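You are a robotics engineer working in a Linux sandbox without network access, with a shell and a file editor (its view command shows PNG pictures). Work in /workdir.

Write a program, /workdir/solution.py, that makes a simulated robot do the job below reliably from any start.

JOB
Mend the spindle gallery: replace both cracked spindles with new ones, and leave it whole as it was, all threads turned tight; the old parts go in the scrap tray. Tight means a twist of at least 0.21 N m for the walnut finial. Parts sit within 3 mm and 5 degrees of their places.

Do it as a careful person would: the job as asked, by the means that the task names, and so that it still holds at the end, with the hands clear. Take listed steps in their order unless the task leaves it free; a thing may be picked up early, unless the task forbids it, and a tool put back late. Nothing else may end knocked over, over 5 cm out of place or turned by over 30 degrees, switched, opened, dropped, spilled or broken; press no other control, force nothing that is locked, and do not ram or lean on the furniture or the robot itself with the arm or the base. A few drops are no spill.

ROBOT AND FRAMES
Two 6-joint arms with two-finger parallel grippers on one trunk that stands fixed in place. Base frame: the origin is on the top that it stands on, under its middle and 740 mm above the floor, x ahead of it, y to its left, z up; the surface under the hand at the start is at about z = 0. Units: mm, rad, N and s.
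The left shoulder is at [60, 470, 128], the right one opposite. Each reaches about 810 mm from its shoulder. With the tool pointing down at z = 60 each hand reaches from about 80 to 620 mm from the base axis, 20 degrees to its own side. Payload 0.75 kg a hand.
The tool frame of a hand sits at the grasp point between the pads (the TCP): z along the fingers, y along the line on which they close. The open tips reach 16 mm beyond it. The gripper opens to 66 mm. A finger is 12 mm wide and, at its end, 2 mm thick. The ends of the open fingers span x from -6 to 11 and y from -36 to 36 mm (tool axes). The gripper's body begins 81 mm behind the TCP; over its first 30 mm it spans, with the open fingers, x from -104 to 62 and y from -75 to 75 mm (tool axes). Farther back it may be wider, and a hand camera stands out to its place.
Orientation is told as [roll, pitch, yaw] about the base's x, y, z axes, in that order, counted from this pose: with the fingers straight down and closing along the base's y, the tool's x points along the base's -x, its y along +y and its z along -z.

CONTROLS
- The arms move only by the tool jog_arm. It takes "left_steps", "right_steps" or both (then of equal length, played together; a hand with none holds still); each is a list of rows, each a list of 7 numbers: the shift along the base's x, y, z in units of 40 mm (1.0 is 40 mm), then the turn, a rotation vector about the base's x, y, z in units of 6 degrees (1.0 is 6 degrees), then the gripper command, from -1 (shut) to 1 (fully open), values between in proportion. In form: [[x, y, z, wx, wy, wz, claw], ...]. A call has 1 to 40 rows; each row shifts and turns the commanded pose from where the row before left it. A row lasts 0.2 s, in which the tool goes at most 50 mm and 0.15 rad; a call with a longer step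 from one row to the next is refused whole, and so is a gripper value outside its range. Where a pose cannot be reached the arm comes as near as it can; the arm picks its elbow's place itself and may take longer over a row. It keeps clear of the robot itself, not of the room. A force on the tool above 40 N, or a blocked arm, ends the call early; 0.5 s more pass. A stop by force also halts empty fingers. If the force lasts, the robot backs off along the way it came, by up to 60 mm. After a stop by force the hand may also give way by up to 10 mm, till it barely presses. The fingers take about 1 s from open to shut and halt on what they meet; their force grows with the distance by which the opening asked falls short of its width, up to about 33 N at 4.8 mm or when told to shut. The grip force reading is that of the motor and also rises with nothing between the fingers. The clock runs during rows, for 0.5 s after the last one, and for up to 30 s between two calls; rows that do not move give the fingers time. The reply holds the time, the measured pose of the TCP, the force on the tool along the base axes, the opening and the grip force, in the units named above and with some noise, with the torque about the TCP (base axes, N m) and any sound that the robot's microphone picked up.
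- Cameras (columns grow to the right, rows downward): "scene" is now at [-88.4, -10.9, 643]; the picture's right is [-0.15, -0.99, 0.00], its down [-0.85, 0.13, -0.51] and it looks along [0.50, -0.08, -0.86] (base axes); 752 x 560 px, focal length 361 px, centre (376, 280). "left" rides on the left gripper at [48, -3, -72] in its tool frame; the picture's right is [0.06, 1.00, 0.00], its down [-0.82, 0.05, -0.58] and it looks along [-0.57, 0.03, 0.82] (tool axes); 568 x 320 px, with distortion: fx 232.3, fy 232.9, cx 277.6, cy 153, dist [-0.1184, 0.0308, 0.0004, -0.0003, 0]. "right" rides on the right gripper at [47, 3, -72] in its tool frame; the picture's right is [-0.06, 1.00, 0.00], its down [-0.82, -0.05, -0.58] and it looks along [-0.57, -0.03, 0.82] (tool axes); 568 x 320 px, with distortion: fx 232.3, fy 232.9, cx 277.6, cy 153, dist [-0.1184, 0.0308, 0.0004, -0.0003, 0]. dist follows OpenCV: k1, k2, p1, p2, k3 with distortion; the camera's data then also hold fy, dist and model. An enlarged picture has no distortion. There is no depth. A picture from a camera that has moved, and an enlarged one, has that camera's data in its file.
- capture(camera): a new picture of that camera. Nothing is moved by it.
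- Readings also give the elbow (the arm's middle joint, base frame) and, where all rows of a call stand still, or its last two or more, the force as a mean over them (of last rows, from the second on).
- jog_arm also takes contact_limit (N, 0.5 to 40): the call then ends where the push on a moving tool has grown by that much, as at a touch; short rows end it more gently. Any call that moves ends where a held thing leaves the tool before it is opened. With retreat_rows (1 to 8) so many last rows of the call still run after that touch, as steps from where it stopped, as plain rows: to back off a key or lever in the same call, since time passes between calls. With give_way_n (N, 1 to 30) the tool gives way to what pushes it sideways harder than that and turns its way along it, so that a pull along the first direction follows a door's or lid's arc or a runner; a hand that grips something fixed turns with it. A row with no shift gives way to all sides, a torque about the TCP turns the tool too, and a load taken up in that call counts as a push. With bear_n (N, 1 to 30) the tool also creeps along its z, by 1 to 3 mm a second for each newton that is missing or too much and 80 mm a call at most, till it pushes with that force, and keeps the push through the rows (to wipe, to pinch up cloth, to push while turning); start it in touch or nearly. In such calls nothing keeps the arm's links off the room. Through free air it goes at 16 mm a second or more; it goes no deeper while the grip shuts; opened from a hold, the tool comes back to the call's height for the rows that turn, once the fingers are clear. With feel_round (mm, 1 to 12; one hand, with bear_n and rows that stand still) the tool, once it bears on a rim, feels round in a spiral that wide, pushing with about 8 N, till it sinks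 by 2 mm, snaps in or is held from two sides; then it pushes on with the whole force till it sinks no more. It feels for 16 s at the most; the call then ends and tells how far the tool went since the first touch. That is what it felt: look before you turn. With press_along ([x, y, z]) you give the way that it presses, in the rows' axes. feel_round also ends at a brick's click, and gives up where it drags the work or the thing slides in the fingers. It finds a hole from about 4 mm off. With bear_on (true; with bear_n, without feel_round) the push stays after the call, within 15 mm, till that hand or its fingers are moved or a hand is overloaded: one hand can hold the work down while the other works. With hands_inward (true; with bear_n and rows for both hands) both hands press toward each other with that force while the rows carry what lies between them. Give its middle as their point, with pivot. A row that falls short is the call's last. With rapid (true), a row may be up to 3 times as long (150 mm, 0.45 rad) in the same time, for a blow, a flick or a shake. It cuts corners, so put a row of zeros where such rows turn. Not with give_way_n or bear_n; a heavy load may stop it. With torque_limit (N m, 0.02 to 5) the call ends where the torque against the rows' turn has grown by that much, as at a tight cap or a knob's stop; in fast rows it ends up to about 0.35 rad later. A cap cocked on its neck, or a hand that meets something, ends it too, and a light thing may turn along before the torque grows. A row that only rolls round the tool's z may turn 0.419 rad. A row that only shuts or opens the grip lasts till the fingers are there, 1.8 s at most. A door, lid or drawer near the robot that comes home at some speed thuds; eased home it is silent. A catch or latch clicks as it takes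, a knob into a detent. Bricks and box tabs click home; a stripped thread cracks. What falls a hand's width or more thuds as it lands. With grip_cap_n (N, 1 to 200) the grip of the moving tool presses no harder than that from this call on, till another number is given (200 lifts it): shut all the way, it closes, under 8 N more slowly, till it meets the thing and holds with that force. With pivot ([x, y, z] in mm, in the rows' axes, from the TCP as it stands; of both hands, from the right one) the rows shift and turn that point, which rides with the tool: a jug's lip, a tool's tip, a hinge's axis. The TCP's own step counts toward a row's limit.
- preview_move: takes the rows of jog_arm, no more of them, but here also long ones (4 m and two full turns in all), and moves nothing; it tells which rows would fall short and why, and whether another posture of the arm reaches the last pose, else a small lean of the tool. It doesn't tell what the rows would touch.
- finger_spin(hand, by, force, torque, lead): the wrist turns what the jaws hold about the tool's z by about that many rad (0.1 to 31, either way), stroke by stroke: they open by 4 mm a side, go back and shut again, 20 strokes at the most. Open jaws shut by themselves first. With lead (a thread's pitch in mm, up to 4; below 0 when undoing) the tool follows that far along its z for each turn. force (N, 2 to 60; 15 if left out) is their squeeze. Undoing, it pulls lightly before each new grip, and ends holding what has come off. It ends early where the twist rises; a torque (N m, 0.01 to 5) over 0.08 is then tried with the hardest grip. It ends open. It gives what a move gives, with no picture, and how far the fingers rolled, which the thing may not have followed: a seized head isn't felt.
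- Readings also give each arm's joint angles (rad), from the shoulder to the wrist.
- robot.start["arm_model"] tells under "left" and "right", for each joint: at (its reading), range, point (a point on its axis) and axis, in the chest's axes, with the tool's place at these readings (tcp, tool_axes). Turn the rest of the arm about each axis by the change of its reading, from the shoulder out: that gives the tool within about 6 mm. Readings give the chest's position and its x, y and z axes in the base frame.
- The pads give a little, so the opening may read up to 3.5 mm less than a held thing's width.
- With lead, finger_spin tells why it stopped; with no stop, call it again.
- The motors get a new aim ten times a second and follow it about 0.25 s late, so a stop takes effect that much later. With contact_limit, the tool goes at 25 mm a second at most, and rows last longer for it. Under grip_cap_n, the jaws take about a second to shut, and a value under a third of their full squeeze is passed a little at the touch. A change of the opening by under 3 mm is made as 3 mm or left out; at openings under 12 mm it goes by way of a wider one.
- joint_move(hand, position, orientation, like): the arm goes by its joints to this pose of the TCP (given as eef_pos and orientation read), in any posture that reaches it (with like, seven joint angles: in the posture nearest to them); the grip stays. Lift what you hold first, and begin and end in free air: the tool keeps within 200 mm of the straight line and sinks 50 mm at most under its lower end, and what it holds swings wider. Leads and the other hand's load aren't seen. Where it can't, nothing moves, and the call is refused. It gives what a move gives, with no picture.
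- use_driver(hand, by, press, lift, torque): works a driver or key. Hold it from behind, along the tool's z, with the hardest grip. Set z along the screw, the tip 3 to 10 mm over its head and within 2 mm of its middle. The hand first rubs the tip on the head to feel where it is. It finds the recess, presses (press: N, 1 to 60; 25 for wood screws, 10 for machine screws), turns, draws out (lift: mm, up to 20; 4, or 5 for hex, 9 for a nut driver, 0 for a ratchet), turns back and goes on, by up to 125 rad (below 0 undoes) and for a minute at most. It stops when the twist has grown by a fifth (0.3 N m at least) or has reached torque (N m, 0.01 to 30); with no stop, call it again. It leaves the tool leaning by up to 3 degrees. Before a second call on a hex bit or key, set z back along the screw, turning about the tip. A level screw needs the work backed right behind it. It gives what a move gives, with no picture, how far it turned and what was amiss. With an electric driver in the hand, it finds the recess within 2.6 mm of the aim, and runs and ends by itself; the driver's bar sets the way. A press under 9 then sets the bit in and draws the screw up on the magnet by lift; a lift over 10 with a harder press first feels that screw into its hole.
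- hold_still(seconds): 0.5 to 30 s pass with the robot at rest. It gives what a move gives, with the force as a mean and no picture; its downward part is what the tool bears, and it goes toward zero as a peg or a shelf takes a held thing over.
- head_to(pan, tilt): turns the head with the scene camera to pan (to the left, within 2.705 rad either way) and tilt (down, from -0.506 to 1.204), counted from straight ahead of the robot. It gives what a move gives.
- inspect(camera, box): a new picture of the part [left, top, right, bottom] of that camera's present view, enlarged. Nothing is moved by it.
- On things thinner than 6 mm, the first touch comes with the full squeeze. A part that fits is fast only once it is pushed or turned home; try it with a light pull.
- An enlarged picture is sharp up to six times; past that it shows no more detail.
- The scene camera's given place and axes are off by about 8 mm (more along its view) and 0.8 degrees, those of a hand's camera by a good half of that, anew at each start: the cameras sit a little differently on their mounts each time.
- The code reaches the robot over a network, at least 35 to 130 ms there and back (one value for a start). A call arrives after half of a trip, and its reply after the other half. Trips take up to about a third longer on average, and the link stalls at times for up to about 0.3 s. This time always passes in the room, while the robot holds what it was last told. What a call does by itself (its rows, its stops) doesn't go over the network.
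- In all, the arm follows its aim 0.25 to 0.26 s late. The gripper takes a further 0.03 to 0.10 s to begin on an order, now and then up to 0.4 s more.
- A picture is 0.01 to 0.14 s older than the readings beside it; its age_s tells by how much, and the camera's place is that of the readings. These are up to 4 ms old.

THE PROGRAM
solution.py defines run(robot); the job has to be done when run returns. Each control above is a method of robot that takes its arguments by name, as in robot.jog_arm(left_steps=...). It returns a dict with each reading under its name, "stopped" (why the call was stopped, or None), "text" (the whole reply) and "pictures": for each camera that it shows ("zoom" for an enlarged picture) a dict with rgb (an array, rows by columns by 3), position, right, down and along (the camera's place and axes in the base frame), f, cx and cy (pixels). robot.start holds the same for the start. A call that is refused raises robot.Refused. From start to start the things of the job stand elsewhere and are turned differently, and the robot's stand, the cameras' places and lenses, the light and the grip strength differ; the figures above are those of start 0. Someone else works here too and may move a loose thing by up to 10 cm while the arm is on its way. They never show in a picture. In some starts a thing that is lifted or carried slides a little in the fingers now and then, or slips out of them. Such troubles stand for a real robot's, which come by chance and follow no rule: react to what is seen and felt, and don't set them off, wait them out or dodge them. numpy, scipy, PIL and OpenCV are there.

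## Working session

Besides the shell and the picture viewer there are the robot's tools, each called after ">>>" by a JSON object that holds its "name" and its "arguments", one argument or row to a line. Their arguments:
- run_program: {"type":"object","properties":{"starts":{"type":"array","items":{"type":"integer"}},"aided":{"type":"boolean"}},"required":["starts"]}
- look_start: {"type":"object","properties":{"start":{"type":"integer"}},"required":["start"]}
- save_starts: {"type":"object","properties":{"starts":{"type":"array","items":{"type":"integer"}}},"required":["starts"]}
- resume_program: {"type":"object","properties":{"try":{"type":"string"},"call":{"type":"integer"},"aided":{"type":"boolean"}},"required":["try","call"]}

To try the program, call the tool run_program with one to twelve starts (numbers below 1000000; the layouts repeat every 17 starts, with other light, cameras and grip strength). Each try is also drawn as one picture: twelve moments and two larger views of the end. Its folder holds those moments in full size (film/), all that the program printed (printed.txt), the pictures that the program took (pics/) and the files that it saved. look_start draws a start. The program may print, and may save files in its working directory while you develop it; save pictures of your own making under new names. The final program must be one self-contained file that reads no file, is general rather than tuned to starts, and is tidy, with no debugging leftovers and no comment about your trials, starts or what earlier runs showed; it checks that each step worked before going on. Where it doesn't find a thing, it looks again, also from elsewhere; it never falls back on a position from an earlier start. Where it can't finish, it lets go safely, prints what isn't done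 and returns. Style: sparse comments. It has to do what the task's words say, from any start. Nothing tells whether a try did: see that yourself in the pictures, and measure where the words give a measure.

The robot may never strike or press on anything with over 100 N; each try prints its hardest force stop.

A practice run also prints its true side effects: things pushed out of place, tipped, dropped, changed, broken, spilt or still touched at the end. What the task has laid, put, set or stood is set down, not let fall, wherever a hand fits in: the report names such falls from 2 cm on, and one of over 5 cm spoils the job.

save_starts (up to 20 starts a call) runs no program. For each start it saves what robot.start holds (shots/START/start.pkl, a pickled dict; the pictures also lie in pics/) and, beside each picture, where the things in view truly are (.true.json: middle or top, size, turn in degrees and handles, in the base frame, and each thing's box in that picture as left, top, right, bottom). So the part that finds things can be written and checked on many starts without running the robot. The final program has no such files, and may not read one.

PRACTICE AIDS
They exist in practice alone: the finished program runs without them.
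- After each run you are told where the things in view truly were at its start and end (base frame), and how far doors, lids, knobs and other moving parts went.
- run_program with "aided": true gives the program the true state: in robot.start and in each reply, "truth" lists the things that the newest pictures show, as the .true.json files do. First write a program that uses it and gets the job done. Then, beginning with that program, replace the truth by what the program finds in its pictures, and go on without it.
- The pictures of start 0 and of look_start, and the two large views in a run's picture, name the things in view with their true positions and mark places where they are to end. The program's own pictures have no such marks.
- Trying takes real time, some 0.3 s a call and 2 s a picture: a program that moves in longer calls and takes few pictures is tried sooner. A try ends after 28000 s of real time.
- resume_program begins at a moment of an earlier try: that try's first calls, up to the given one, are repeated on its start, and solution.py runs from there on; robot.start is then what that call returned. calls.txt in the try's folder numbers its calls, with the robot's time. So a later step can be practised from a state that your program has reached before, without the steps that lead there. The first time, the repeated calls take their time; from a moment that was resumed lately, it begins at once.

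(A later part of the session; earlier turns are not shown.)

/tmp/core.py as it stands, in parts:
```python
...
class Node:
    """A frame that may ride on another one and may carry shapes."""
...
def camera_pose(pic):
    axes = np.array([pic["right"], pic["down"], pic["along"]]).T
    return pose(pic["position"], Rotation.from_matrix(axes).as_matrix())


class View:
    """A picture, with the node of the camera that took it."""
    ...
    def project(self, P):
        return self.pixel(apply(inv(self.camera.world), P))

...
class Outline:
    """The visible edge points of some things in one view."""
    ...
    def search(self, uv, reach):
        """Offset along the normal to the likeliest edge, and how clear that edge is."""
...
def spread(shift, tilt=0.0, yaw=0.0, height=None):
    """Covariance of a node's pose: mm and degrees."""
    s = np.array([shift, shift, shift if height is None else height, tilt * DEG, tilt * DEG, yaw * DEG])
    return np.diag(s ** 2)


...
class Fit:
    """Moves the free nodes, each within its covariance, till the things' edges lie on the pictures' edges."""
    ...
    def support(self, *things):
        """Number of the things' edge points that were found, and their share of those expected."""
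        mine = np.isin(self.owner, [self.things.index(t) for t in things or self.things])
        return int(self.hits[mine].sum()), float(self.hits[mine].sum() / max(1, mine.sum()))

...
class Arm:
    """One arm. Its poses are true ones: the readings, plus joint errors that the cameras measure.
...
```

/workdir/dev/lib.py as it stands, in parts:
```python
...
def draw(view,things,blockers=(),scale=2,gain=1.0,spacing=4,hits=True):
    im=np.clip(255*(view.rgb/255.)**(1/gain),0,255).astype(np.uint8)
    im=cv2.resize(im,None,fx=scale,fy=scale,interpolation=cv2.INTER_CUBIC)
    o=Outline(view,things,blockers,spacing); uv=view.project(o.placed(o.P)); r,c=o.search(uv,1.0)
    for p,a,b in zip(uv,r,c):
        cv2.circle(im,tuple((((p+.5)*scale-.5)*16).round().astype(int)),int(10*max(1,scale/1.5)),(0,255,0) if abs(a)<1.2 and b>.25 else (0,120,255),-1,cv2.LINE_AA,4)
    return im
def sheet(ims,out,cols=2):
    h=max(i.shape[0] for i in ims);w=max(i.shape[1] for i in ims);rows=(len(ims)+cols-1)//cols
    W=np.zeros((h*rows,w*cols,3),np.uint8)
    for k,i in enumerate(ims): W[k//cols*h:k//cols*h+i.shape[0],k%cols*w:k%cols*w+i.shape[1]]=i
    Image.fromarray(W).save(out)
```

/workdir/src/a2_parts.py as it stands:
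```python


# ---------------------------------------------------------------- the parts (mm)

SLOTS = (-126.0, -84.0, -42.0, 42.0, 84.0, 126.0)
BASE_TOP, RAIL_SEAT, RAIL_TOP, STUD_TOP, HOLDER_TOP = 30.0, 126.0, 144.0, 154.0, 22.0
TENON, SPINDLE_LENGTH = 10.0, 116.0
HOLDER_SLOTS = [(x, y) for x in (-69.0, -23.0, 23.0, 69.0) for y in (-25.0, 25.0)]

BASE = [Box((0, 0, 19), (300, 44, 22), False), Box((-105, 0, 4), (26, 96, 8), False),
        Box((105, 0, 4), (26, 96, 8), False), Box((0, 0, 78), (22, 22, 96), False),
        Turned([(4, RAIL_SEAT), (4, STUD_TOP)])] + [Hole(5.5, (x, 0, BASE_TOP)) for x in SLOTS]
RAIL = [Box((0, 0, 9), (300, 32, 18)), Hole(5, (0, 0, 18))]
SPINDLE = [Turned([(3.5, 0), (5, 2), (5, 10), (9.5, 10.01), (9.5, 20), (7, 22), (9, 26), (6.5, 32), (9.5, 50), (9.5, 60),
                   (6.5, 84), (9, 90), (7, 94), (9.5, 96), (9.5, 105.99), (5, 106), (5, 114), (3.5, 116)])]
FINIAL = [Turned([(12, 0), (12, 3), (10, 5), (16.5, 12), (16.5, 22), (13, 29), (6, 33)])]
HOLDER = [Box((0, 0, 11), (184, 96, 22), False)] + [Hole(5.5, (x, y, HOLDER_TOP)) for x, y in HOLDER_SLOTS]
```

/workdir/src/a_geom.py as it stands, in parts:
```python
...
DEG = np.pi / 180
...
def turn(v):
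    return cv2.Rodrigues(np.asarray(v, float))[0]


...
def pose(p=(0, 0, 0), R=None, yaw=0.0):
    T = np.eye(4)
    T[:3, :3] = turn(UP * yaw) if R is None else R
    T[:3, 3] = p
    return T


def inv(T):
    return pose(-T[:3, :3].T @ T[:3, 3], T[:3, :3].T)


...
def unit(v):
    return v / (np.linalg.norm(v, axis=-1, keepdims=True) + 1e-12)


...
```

View /workdir/pics/a.png

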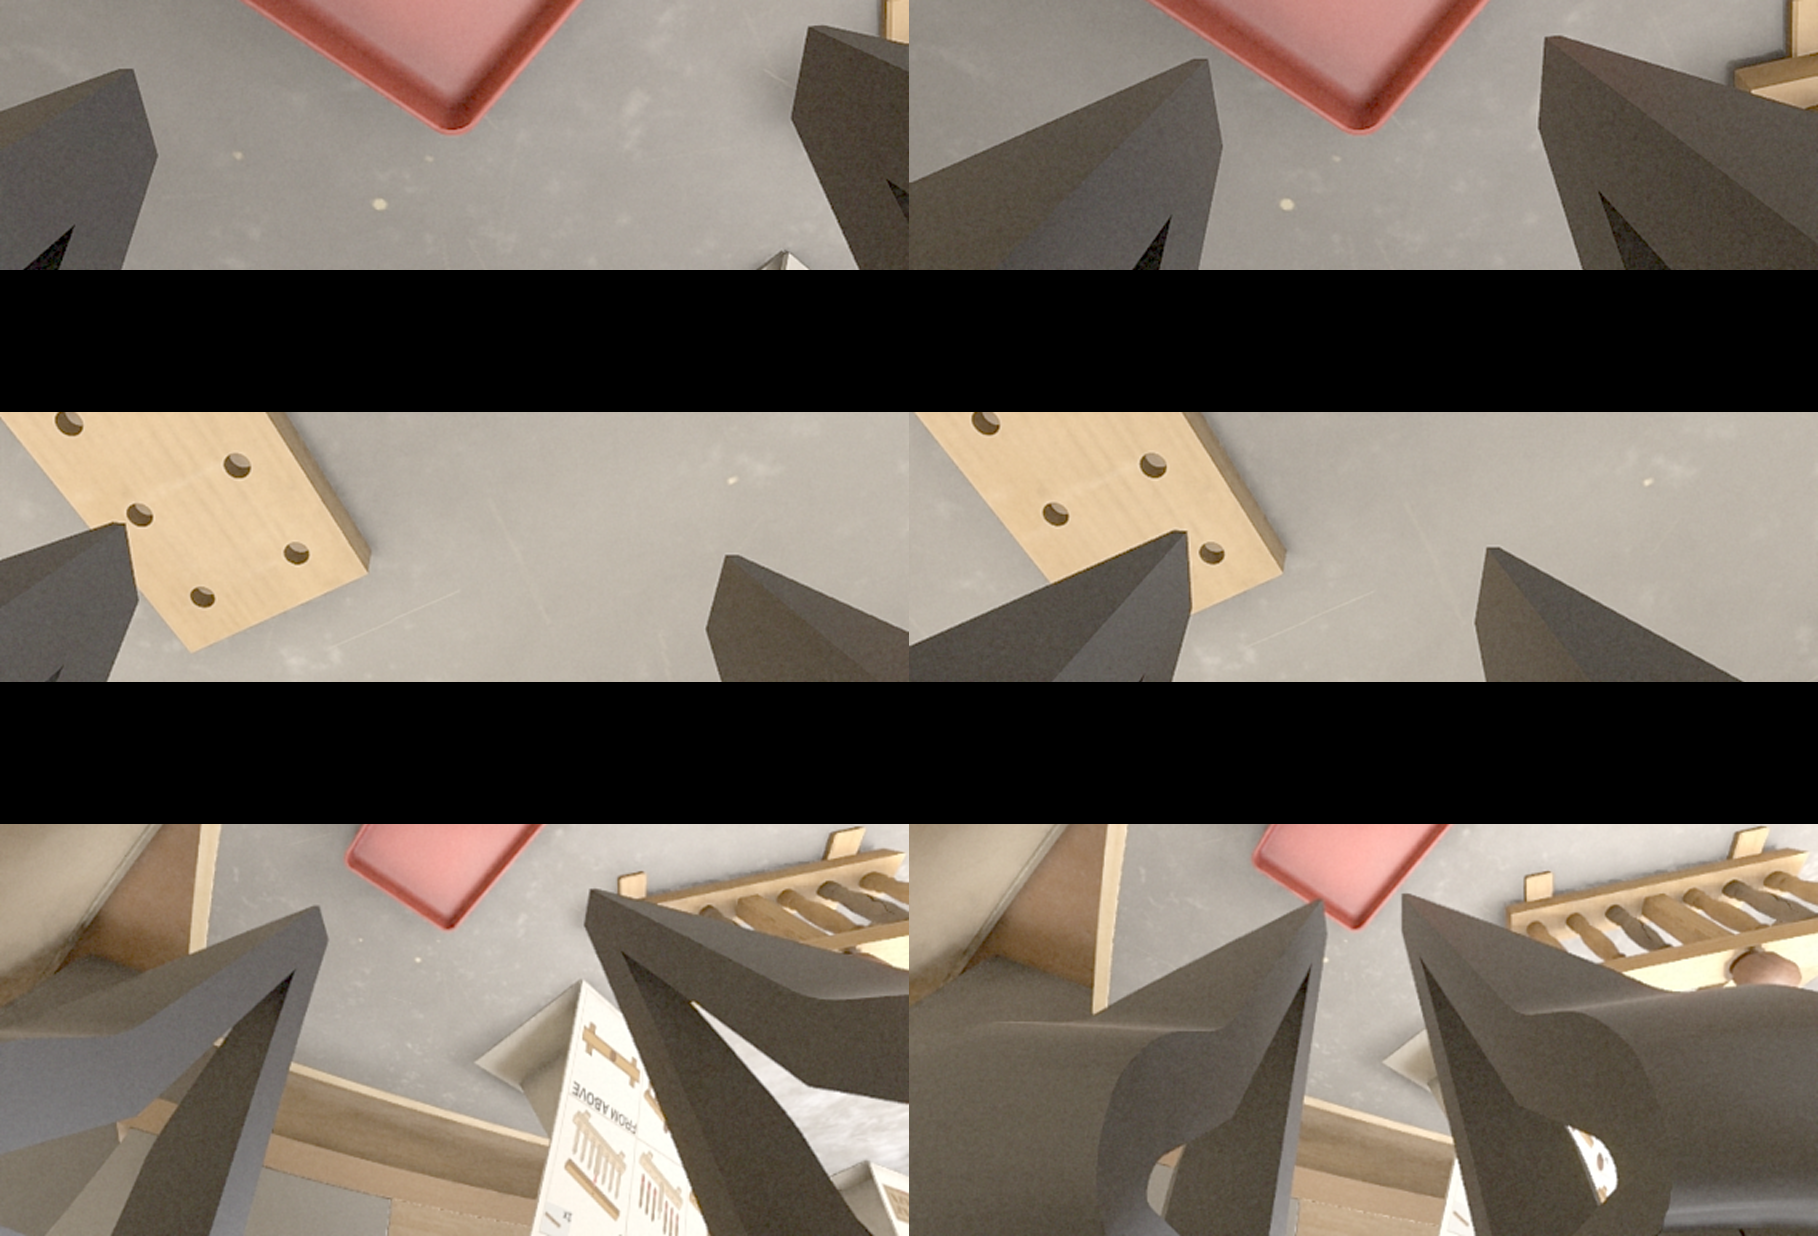

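```bash
cd /workdir && cat >> src/a_geom.py <<'EOF'


class Wire:
    """A line of corners that is always in sight."""

    def __init__(self, corners):
        self.corners = np.array(corners, float)
        self.c = self.corners.mean(0)

    def edges(self, eye, step):
        out = []
        for a, b in zip(self.corners, self.corners[1:]):
            n = max(1, int(2 * np.linalg.norm(b - a) / step))
            out.append((a + np.outer((np.arange(n) + 0.5) / n, b - a), np.tile(unit(b - a), (n, 1)), np.zeros((n, 3))))
        return out

    def hides(self, P, eye):
        return np.zeros(len(P), bool)
EOF
sed -i 's/Box((-105, 0, 4), (26, 96, 8), False)/Box((-112, 0, 4), (28, 96, 8), False)/; s/Box((105, 0, 4), (26, 96, 8), False)/Box((112, 0, 4), (28, 96, 8), False)/' src/a2_parts.py
cat > dev/an5.py <<'EOF'
from lib import *
from scipy.optimize import least_squares
st,log=pickle.load(open('/workdir/runs/008_start0/log.pkl','rb'))
def corners(x,w,s):
    hw,t,g,ax,ay,bx,by=x[:7]
    y=w/2+g
    return np.array([[hw+ax*25,s*(y+t+ay*25),16-25],[hw,s*(y+t),16],[hw,s*y,16],[-hw,s*y,16],[-hw-bx*25,s*(y+by*25),16-25]])
x=np.r_[5.5,1.5,0.2,0.2,0.4,0.2,0,np.zeros(12)]
E=[e for e in log if e['tag'] in('finger','fingerfull') and e['width']>10]
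lens={e['cam']:inv(e['read'])@camera_pose(e['pic']) for e in E}
def camT(x,side):
    d=x[7:13] if side=='right' else x[13:19]
    return pose(lens[side][:3,3]+d[:3],turn(d[3:]*DEG)@lens[side][:3,:3])
cams={s:Node('c',camT(x,s)) for s in lens}
V=[View(e['pic'],cams[e['cam']]) for e in E]
pts={'right':{66.0:[(82.6,193.4),(98.4,247.9)],33.0:[(186.6,187.6),(195.6,242.4),(397.9,173.9)],50.1:[(133.1,190.6),(145.4,244.9),(452.9,170.6)]},'left':{66.0:[(77.9,220.4),(86.6,267.6),(453.6,239.9),(441.4,284.9)]}}
for k,s in enumerate(('right','left')):
    def f(d):
        y=x.copy(); y[7+6*k:10+6*k]=d; cams[s].T=camT(y,s); r=[]
        for e,v in zip(E,V):
            if e['cam']==s and e['tag']=='finger' and e['width'] in pts[s]:
                P=np.vstack([corners(x,e['width'],-1)[2:4],corners(x,e['width'],1)[2:4]]); q=np.array(pts[s][e['width']])
                r+=list((v.project(P)[:len(q)]+0.5-q).ravel())
        return r
    r=least_squares(f,np.zeros(3)); x[7+6*k:10+6*k]=r.x; print(r.x,np.std(r.fun))
for reach in (14,8,4,2,1):
    data=[]
    for s in cams: cams[s].T=camT(x,s)
    for e,v in zip(E,V):
        for sg in(-1,1):
            c=corners(x,e['width'],sg)
            for k in range(4):
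                o=Outline(v,[Node('f',None,[Wire(c[k:k+2])])],spacing=4); uv=v.project(o.P); r,cl=o.search(uv,reach if k in(0,3) else min(reach,2))
                ok=cl>0.5; t=((o.P-c[k])@(c[k+1]-c[k]))/np.sum((c[k+1]-c[k])**2)
                data.append((e,v,sg,k,t[ok],(uv+r[:,None]*o.normal)[ok],o.normal[ok]))
    def f(x):
        for s in cams: cams[s].T=camT(x,s)
        r=[x[7:]/np.array([3,3,3,.3,.3,.3]*2)]
        for e,v,sg,k,t,q,n in data:
            c=corners(x,e['width'],sg); r.append(((v.project(c[k]+np.outer(t,c[k+1]-c[k]))-q)*n).sum(1)/2)
        return np.concatenate(r)
    r=least_squares(f,x,loss='cauchy',f_scale=reach/3); x=r.x; print(x[:7].round(3).tolist(),x[7:],np.median(np.abs(r.fun))*2)
print({s:lens[s] for s in lens})
for s in cams: cams[s].T=camT(x,s)
pickle.dump({s:cams[s].T for s in cams},open('/tmp/mount0.pkl','wb'))
sheet([draw(v,[Node('f',None,[Wire(corners(x,e['width'],s)) for s in(-1,1)])],scale=1.5,gain=1.6) for e,v in list(zip(E,V))[:3]+list(zip(E,V))[-3:]],'/workdir/pics/a.png')
EOF
cd dev; python3 an5.py
```

```text
[-4.88 -3.43  3.98] 1.6009370321124676
[ 5.49  1.63 -1.53] 2.045207090922185
[5.017, 1.544, -0.035, 0.197, 0.45, 0.349, 0.088] [-5.41 -3.17  4.91  0.01 -0.18  0.38  4.77  1.91 -1.15  0.13  0.2   0.08] 0.13827130502172436
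[5.047, 1.555, -0.055, 0.196, 0.456, 0.362, 0.101] [-5.34 -3.21  4.96 -0.01 -0.21  0.36  4.79  1.92 -1.08  0.13  0.18  0.08] 0.13026211651126485
[5.047, 1.55, -0.057, 0.195, 0.459, 0.363, 0.102] [-5.32 -3.2   4.98 -0.   -0.23  0.36  4.82  1.91 -1.05  0.13  0.17  0.08] 0.12414516811838727
[5.049, 1.549, -0.057, 0.198, 0.458, 0.36, 0.101] [-5.13 -3.19  5.08  0.   -0.36  0.36  4.98  1.91 -0.96  0.13  0.06  0.08] 0.12261062728668204
[5.049, 1.544, -0.058, 0.2, 0.457, 0.358, 0.101] [-5.02 -3.19  5.14  0.   -0.45  0.37  5.07  1.93 -0.9   0.14 -0.    0.08] 0.11990550628694152
{'right': array([[ -0.06,  -0.82,  -0.57,  47.55],
       [  1.  ,  -0.05,  -0.03,   3.32],
       [ -0.  ,  -0.58,   0.82, -71.41],
       [  0.  ,   0.  ,   0.  ,   1.  ]]), 'left': array([[  0.06,  -0.82,  -0.57,  48.31],
       [  1.  ,   0.05,   0.03,  -2.94],
       [  0.  ,  -0.57,   0.82, -71.08],
       [  0.  ,   0.  ,   0.  ,   1.  ]])}
```

View /workdir/pics/a.png

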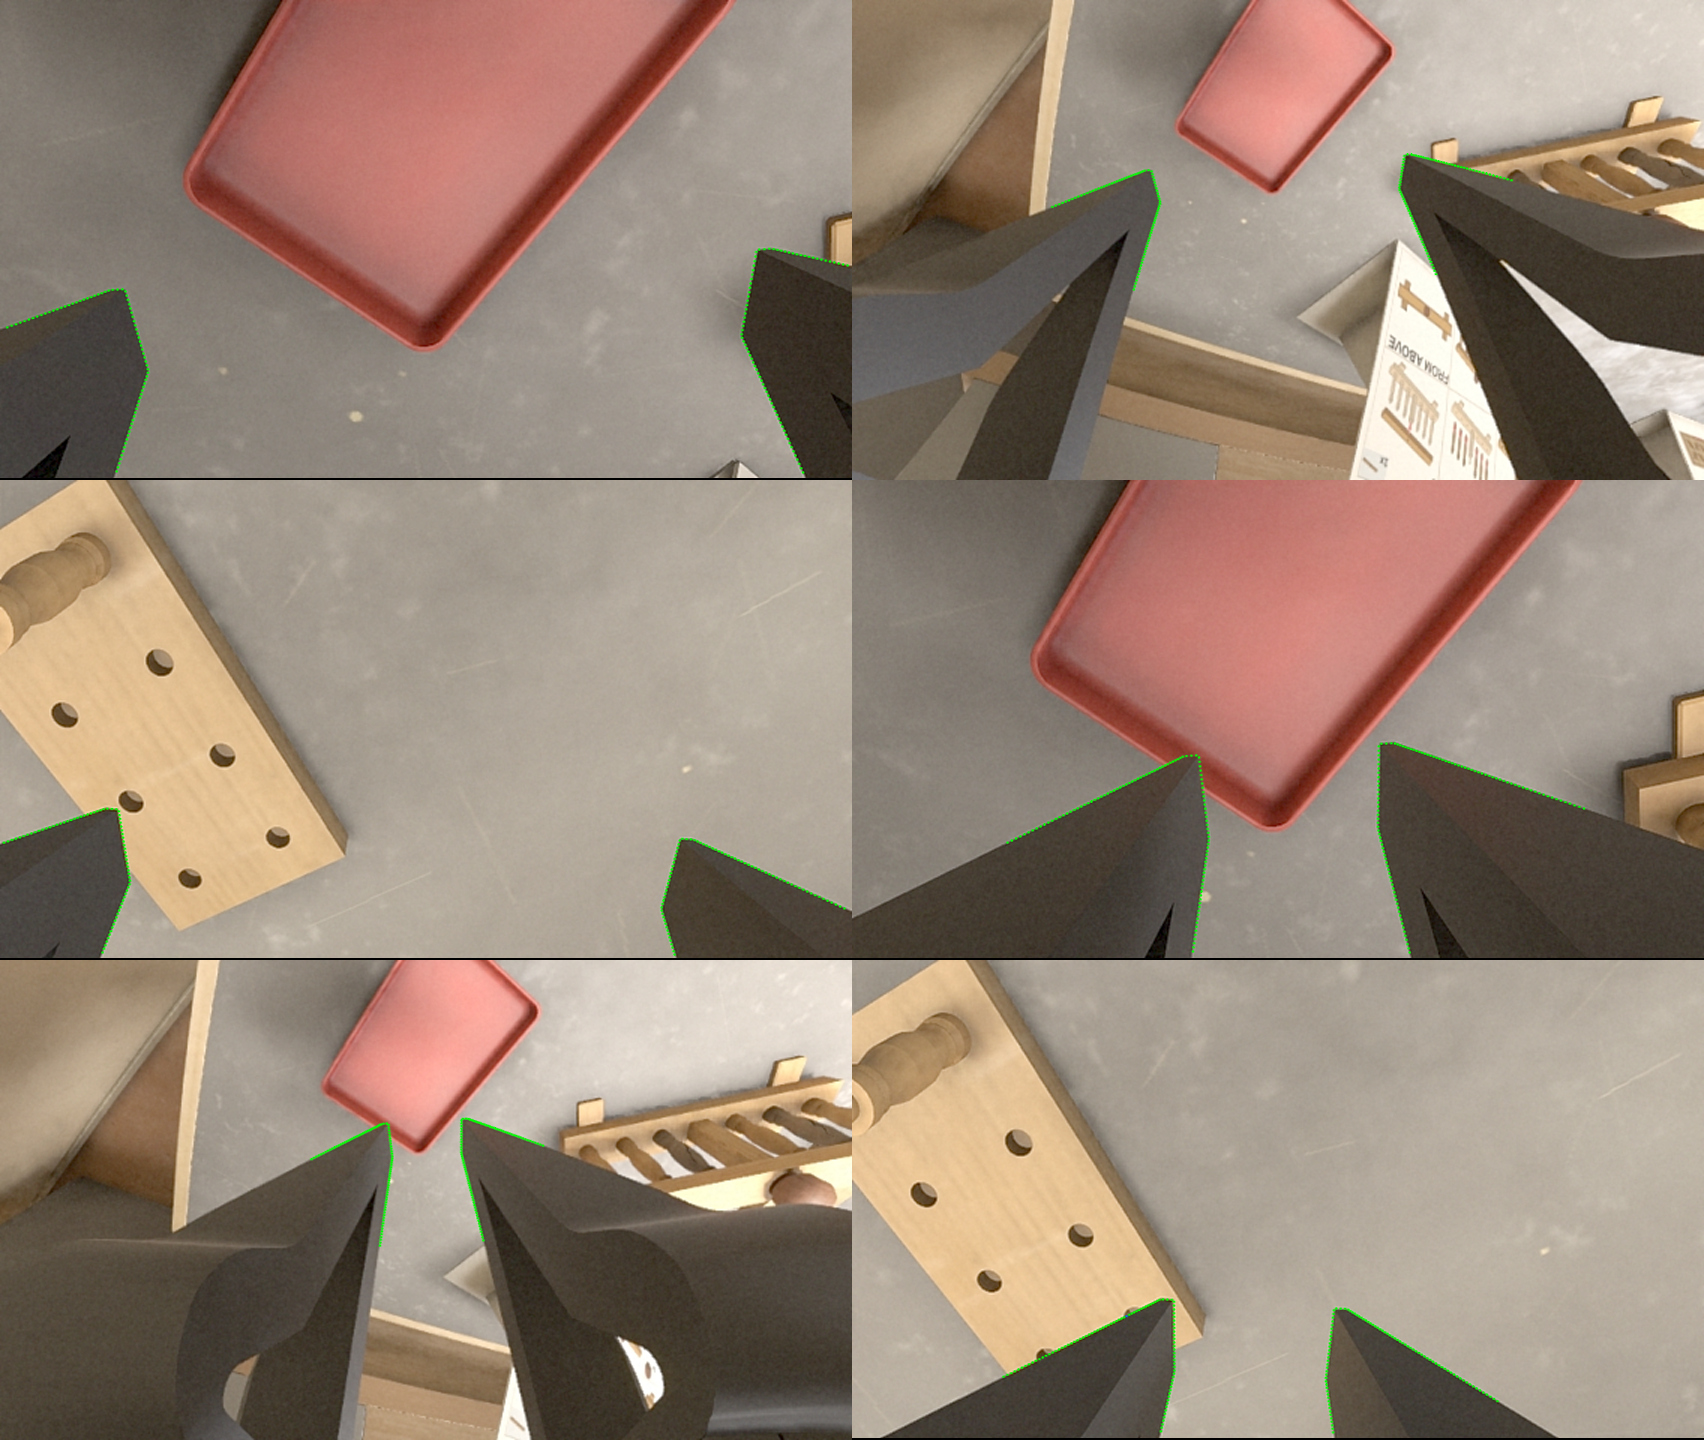

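```bash
cd /workdir && cat >> src/a2_parts.py <<'EOF'


def finger_corners(width, side, length=25.0):
    """Outline of a fingertip as its own hand's camera sees it, in the tool frame."""
    y = width / 2 - 0.05
    return np.array([(5.05 + 0.2 * length, y + 1.55 + 0.457 * length, 16 - length), (5.05, y + 1.55, 16),
                     (5.05, y, 16), (-5.05, y, 16), (-5.05 - 0.358 * length, y + 0.1 * length, 16 - length)]) * [1, side, 1]
EOF
cat > dev/an6.py <<'EOF'
from lib import *
D=[];ims=[]
for s in range(17):
    st=pickle.load(open(f'/workdir/shots/{s}/start.pkl','rb'))
    for side in('left','right'):
        class Rb: start=st
        A=Arm(Rb,side); v=View(st['pictures'][side],A.camera)
        f=Node('f',None,[Wire(finger_corners(A.width,k)) for k in(-1,1)],A.hand)
        F=Fit([v],[f],{A.camera:spread(5,.4,.4)})
        d=A.camera.T[:3,3]-A.lens[:3,3]; D.append(d); print(s,side,A.lens[:3,3],d,round(F.support()[1],2),round(v.f[0]),v.size, end=' | ' if side=='left' else '\n')
print(np.mean(D,0),np.median(D,0),np.std(D,0))
EOF
cd dev; python3 an6.py
```

```text
0 left [ 48.26  -2.79 -71.29] [ 5.05  1.22 -0.22] 1.0 232 [568 320] | 0 right [ 47.64   3.05 -71.39] [-5.61 -2.97  5.08] 1.0 232 [568 320]
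1 left [ 47.56  -2.42 -71.09] [-7.88  2.66 -2.94] 1.0 232 [568 320] | 1 right [ 47.39   3.11 -71.61] [-3.61  0.32  1.03] 1.0 232 [568 320]
2 left [ 46.86  -2.89 -71.1 ] [ -1.99  -4.11 -11.08] 1.0 232 [568 320] | 2 right [ 47.55   2.71 -71.4 ] [-3.24  0.27  7.44] 0.99 232 [568 320]
3 left [ 46.96  -3.46 -71.4 ] [-5.12  0.28 -3.02] 0.98 232 [568 320] | 3 right [ 47.54   2.6  -71.58] [ 1.5   4.68 -1.98] 1.0 232 [568 320]
4 left [ 47.5   -3.3  -71.29] [-1.52  0.58 -6.84] 1.0 232 [568 320] | 4 right [ 47.77   2.85 -71.56] [-11.06  -2.36   7.2 ] 1.0 232 [568 320]
5 left [ 47.49  -2.3  -70.99] [-1.86 -0.32  1.95] 0.99 232 [568 320] | 5 right [ 46.89   3.33 -71.62] [-1.7  -2.5  -7.13] 0.99 232 [568 320]
6 left [ 46.47  -2.95 -71.04] [ 1.4   1.47 -5.62] 1.0 232 [568 320] | 6 right [ 48.08   2.86 -70.88] [-8.73 -3.18 -2.76] 1.0 232 [568 320]
7 left [ 47.66  -1.96 -71.38] [-6.84  1.13 -0.15] 0.99 232 [568 320] | 7 right [ 47.29   3.17 -71.47] [-0.07  1.72  0.65] 1.0 232 [568 320]
8 left [ 47.8   -2.16 -70.89] [ 0.05 -2.85 -5.88] 1.0 232 [568 320] | 8 right [ 47.41   3.54 -71.06] [-1.22 -1.07 -4.87] 1.0 232 [568 320]
9 left [ 48.15  -2.48 -71.29] [ 1.14 -8.01 -2.82] 1.0 232 [568 320] | 9 right [ 47.2    3.08 -71.91] [-2.24  1.04 -2.17] 1.0 232 [568 320]
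10 left [ 47.76  -3.53 -71.09] [-4.68 -1.3  -0.75] 1.0 232 [568 320] | 10 right [ 47.49   2.75 -71.3 ] [ -1.45  -2.77 -11.74] 0.99 232 [568 320]
11 left [ 47.56  -3.56 -71.  ] [-0.38  4.22  1.26] 0.99 232 [568 320] | 11 right [ 47.65   2.9  -71.49] [-7.45 -1.08 -0.44] 1.0 232 [568 320]
12 left [ 48.24  -2.94 -71.08] [-7.51 -2.56  1.45] 1.0 232 [568 320] | 12 right [ 47.55   2.9  -71.77] [-2.44  6.63 -1.92] 1.0 232 [568 320]
13 left [ 47.85  -2.34 -70.87] [-3.6   2.01 -2.28] 0.98 232 [568 320] | 13 right [ 47.15   3.04 -71.47] [ 3.33  0.89 -6.41] 1.0 232 [568 320]
14 left [ 47.4   -3.26 -71.3 ] [-2.99  0.45  4.88] 1.0 232 [568 320] | 14 right [ 47.55   2.61 -71.47] [ 1.73 -0.78 -7.24] 1.0 232 [568 320]
15 left [ 47.36  -3.36 -71.2 ] [ 0.31 -5.03 -5.42] 0.99 232 [568 320] | 15 right [ 47.69   2.68 -71.61] [-3.76 -3.52  6.77] 0.98 232 [568 320]
16 left [ 48.4   -2.96 -70.79] [-5.82 -2.72  4.6 ] 1.0 232 [568 320] | 16 right [ 47.7    2.91 -71.7 ] [-3.58 -2.69 -1.51] 1.0 232 [568 320]
[-2.7  -0.6  -1.56] [-2.34 -0.55 -1.95] [3.55 2.89 4.78]
```

```bash
cd /workdir; ls; ls dev src runs; wc -l src/*.py; cat src/a_geom.py src/a2_parts.py
```

```text
dev
mont.py
pics
runs
shots
solution.py
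src
start0
dev:
__pycache__
an1.py
an2.py
an3.py
an4.py
an5.py
an6.py
kin.py
lib.py
mk.py
t1.py
x1.py
x2.py
x3.py

runs:
002_start1
003_start4
004_start4
005_start4
006_start4
007_start4
008_start0
009_start13
009_start4
010_start4

src:
a2_parts.py
a_geom.py
b_vision.py
c_arm.py
   24 src/a2_parts.py
  184 src/a_geom.py
  261 src/b_vision.py
  195 src/c_arm.py
  664 total
"""Mend the spindle gallery: swap both cracked spindles, refit the handrail, tighten the finial."""
import cv2
import numpy as np
from scipy.ndimage import map_coordinates
from scipy.spatial.transform import Rotation

DEG = np.pi / 180
UP = np.array([0.0, 0.0, 1.0])


class Trouble(Exception):
    """A step could not be done."""


# ---------------------------------------------------------------- poses

def turn(v):
    return cv2.Rodrigues(np.asarray(v, float))[0]


def rotvec(R):
    return Rotation.from_matrix(R).as_rotvec()


def pose(p=(0, 0, 0), R=None, yaw=0.0):
    T = np.eye(4)
    T[:3, :3] = turn(UP * yaw) if R is None else R
    T[:3, 3] = p
    return T


def inv(T):
    return pose(-T[:3, :3].T @ T[:3, 3], T[:3, :3].T)


def apply(T, p):
    return np.asarray(p, float) @ T[:3, :3].T + T[:3, 3]


def shifted(T, d):
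    return pose(T[:3, 3] + d, T[:3, :3])


def yaw_of(T):
    return np.arctan2(T[1, 0], T[0, 0])


def tilt_of(T):
    return np.arccos(min(1.0, abs(T[2, 2])))


def wrap(a, period=2 * np.pi):
    return (a + period / 2) % period - period / 2


def unit(v):
    return v / (np.linalg.norm(v, axis=-1, keepdims=True) + 1e-12)


def heading(a):
    return np.array([np.cos(a), np.sin(a), 0.0])


def tool_pose(p, yaw, lean=0.0):
    """Fingers down; a positive lean swings the tips away from the camera's side."""
    return pose(p, turn(UP * yaw) @ turn([0, -lean, 0]) @ np.diag([-1.0, 1, -1]))


# ---------------------------------------------------------------- shapes

class Box:
    def __init__(self, centre, size, foot_edges=True):
        self.c, self.h, self.foot_edges = np.array(centre, float), np.array(size, float) / 2, foot_edges

    def edges(self, eye, step):
        """Points, tangents and outward directions of the edges that face the eye."""
        out = []
        e = eye - self.c
        for k, i, j in ((0, 1, 2), (1, 0, 2), (2, 0, 1)):
            n = max(2, int(2 * self.h[k] / step))
            for si in (-1, 1):
                for sj in (-1, 1):
                    front = si * e[i] > self.h[i], sj * e[j] > self.h[j]
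                    if not any(front) or (j == 2 and sj < 0 and not self.foot_edges):
                        continue
                    P, D, N = np.zeros((3, n, 3))
                    P[:, k] = ((np.arange(n) + 0.5) / n * 2 - 1) * (self.h[k] - 1)
                    P[:, i], P[:, j], D[:, k] = si * self.h[i], sj * self.h[j], 1
                    if not all(front):
                        N[:, i], N[:, j] = si, sj
                    out.append((P + self.c, D, N))
        return out

    def hides(self, P, eye):
        d = eye - P
        d = np.where(np.abs(d) < 1e-9, 1e-9, d)
        a, b = (self.c - self.h + 0.1 - P) / d, (self.c + self.h - 0.1 - P) / d
        return np.maximum(np.minimum(a, b).max(1), 0) < np.minimum(np.maximum(a, b).min(1), 1)


class Turned:
    """A solid of revolution about z; the profile is (radius, height), rising."""

    def __init__(self, profile, at=(0, 0, 0)):
        self.rz, self.c = np.array(profile, float), np.array(at, float)

    def edges(self, eye, step):
        e = eye - self.c
        rho, phi = np.hypot(e[0], e[1]), np.arctan2(e[1], e[0])
        rz = np.vstack([[0, self.rz[0, 1]], self.rz, [0, self.rz[-1, 1]]])
        seg = np.diff(rz, axis=0)
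        nrm = unit(np.c_[seg[:, 1], -seg[:, 0]])
        out = []
        for k in range(1, len(seg)):
            r, z = rz[k]
            a, b = nrm[k - 1], nrm[k]
            th = np.linspace(0, 2 * np.pi, max(12, int(2 * np.pi * r / step * 1.5)), endpoint=False)
            fa, fb = (m[0] * (rho * np.cos(th - phi) - r) + m[1] * (e[2] - z) > 0 for m in (a, b))
            convex = a[0] * b[1] - a[1] * b[0] > 0
            rim = (fa != fb) & convex
            keep = rim | (fa & fb & convex & (a @ b < 0.5))
            c, s, m = np.cos(th[keep]), np.sin(th[keep]), unit(a + b)
            out.append((np.c_[r * c, r * s, z + 0 * c] + self.c, np.c_[-s, c, 0 * c],
                        np.c_[m[0] * c, m[0] * s, m[1] + 0 * c] * rim[keep, None]))
            if k < len(seg) - 1 and b[0] * rho > 1e-6:
                cos = (b[0] * r - b[1] * (e[2] - z)) / (b[0] * rho)
                n = int(np.hypot(*seg[k]) / step * 1.5 + 0.5)
                if abs(cos) < 1 and n:
                    q = rz[k] + np.outer((np.arange(n) + 0.5) / n, seg[k])
                    for t in (phi + np.arccos(cos), phi - np.arccos(cos)):
                        M = np.array([heading(t), UP])
                        out.append((q @ M + self.c, np.tile(unit(seg[k]) @ M, (n, 1)), np.tile(b @ M, (n, 1))))
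        return out

    def hides(self, P, eye):
        p, d = P - self.c, eye - P
        (z0, z1), big = self.rz[[0, -1], 1], self.rz[:, 0].max()
        a, b = (d[:, :2] ** 2).sum(1) + 1e-9, (p[:, :2] * d[:, :2]).sum(1)
        disc = b * b - a * ((p[:, :2] ** 2).sum(1) - big ** 2)
        root = np.sqrt(np.maximum(disc, 0))
        dz = np.where(np.abs(d[:, 2]) < 1e-9, 1e-9, d[:, 2])
        ta, tb = (z0 + 0.1 - p[:, 2]) / dz, (z1 - 0.1 - p[:, 2]) / dz
        lo = np.maximum.reduce([(-b - root) / a, np.minimum(ta, tb), 0 * a])
        hi = np.minimum.reduce([(-b + root) / a, np.maximum(ta, tb), 0 * a + 1])
        hit = (disc > 0) & (lo < hi)
        t = lo[hit, None] + (hi - lo)[hit, None] * np.linspace(0, 1, 40)
        q = p[hit, None] + t[..., None] * d[hit, None]
        hit[hit] = (np.hypot(q[..., 0], q[..., 1]) < np.interp(q[..., 2], self.rz[:, 1], self.rz[:, 0]) - 0.2).any(1)
        return hit


class Hole:
    """The mouth of a hole in a face that looks up."""

    def __init__(self, radius, at):
        self.r, self.c = radius, np.array(at, float)

    def edges(self, eye, step):
        if eye[2] <= self.c[2]:
            return []
        th = np.linspace(0, 2 * np.pi, max(12, int(9 * self.r / step)), endpoint=False)
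        c, s = np.cos(th), np.sin(th)
        return [(np.c_[c, s, 0 * c] * self.r + self.c, np.c_[-s, c, 0 * c], np.zeros((len(c), 3)))]

    def hides(self, P, eye):
        return np.zeros(len(P), bool)


class Wire:
    """A line of corners that is always in sight."""

    def __init__(self, corners):
        self.corners = np.array(corners, float)
        self.c = self.corners.mean(0)

    def edges(self, eye, step):
        out = []
        for a, b in zip(self.corners, self.corners[1:]):
            n = max(1, int(2 * np.linalg.norm(b - a) / step))
            out.append((a + np.outer((np.arange(n) + 0.5) / n, b - a), np.tile(unit(b - a), (n, 1)), np.zeros((n, 3))))
        return out

    def hides(self, P, eye):
        return np.zeros(len(P), bool)


# ---------------------------------------------------------------- the parts (mm)

SLOTS = (-126.0, -84.0, -42.0, 42.0, 84.0, 126.0)
BASE_TOP, RAIL_SEAT, RAIL_TOP, STUD_TOP, HOLDER_TOP = 30.0, 126.0, 144.0, 154.0, 22.0
TENON, SPINDLE_LENGTH = 10.0, 116.0
HOLDER_SLOTS = [(x, y) for x in (-69.0, -23.0, 23.0, 69.0) for y in (-25.0, 25.0)]

BASE = [Box((0, 0, 19), (300, 44, 22), False), Box((-112, 0, 4), (28, 96, 8), False),
        Box((112, 0, 4), (28, 96, 8), False), Box((0, 0, 78), (22, 22, 96), False),
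        Turned([(4, RAIL_SEAT), (4, STUD_TOP)])] + [Hole(5.5, (x, 0, BASE_TOP)) for x in SLOTS]
RAIL = [Box((0, 0, 9), (300, 32, 18)), Hole(5, (0, 0, 18))]
SPINDLE = [Turned([(3.5, 0), (5, 2), (5, 10), (9.5, 10.01), (9.5, 20), (7, 22), (9, 26), (6.5, 32), (9.5, 50), (9.5, 60),
                   (6.5, 84), (9, 90), (7, 94), (9.5, 96), (9.5, 105.99), (5, 106), (5, 114), (3.5, 116)])]
FINIAL = [Turned([(12, 0), (12, 3), (10, 5), (16.5, 12), (16.5, 22), (13, 29), (6, 33)])]
HOLDER = [Box((0, 0, 11), (184, 96, 22), False)] + [Hole(5.5, (x, y, HOLDER_TOP)) for x, y in HOLDER_SLOTS]


def finger_corners(width, side, length=25.0):
    """Outline of a fingertip as its own hand's camera sees it, in the tool frame."""
    y = width / 2 - 0.05
    return np.array([(5.05 + 0.2 * length, y + 1.55 + 0.457 * length, 16 - length), (5.05, y + 1.55, 16),
                     (5.05, y, 16), (-5.05, y, 16), (-5.05 - 0.358 * length, y + 0.1 * length, 16 - length)]) * [1, side, 1]
```

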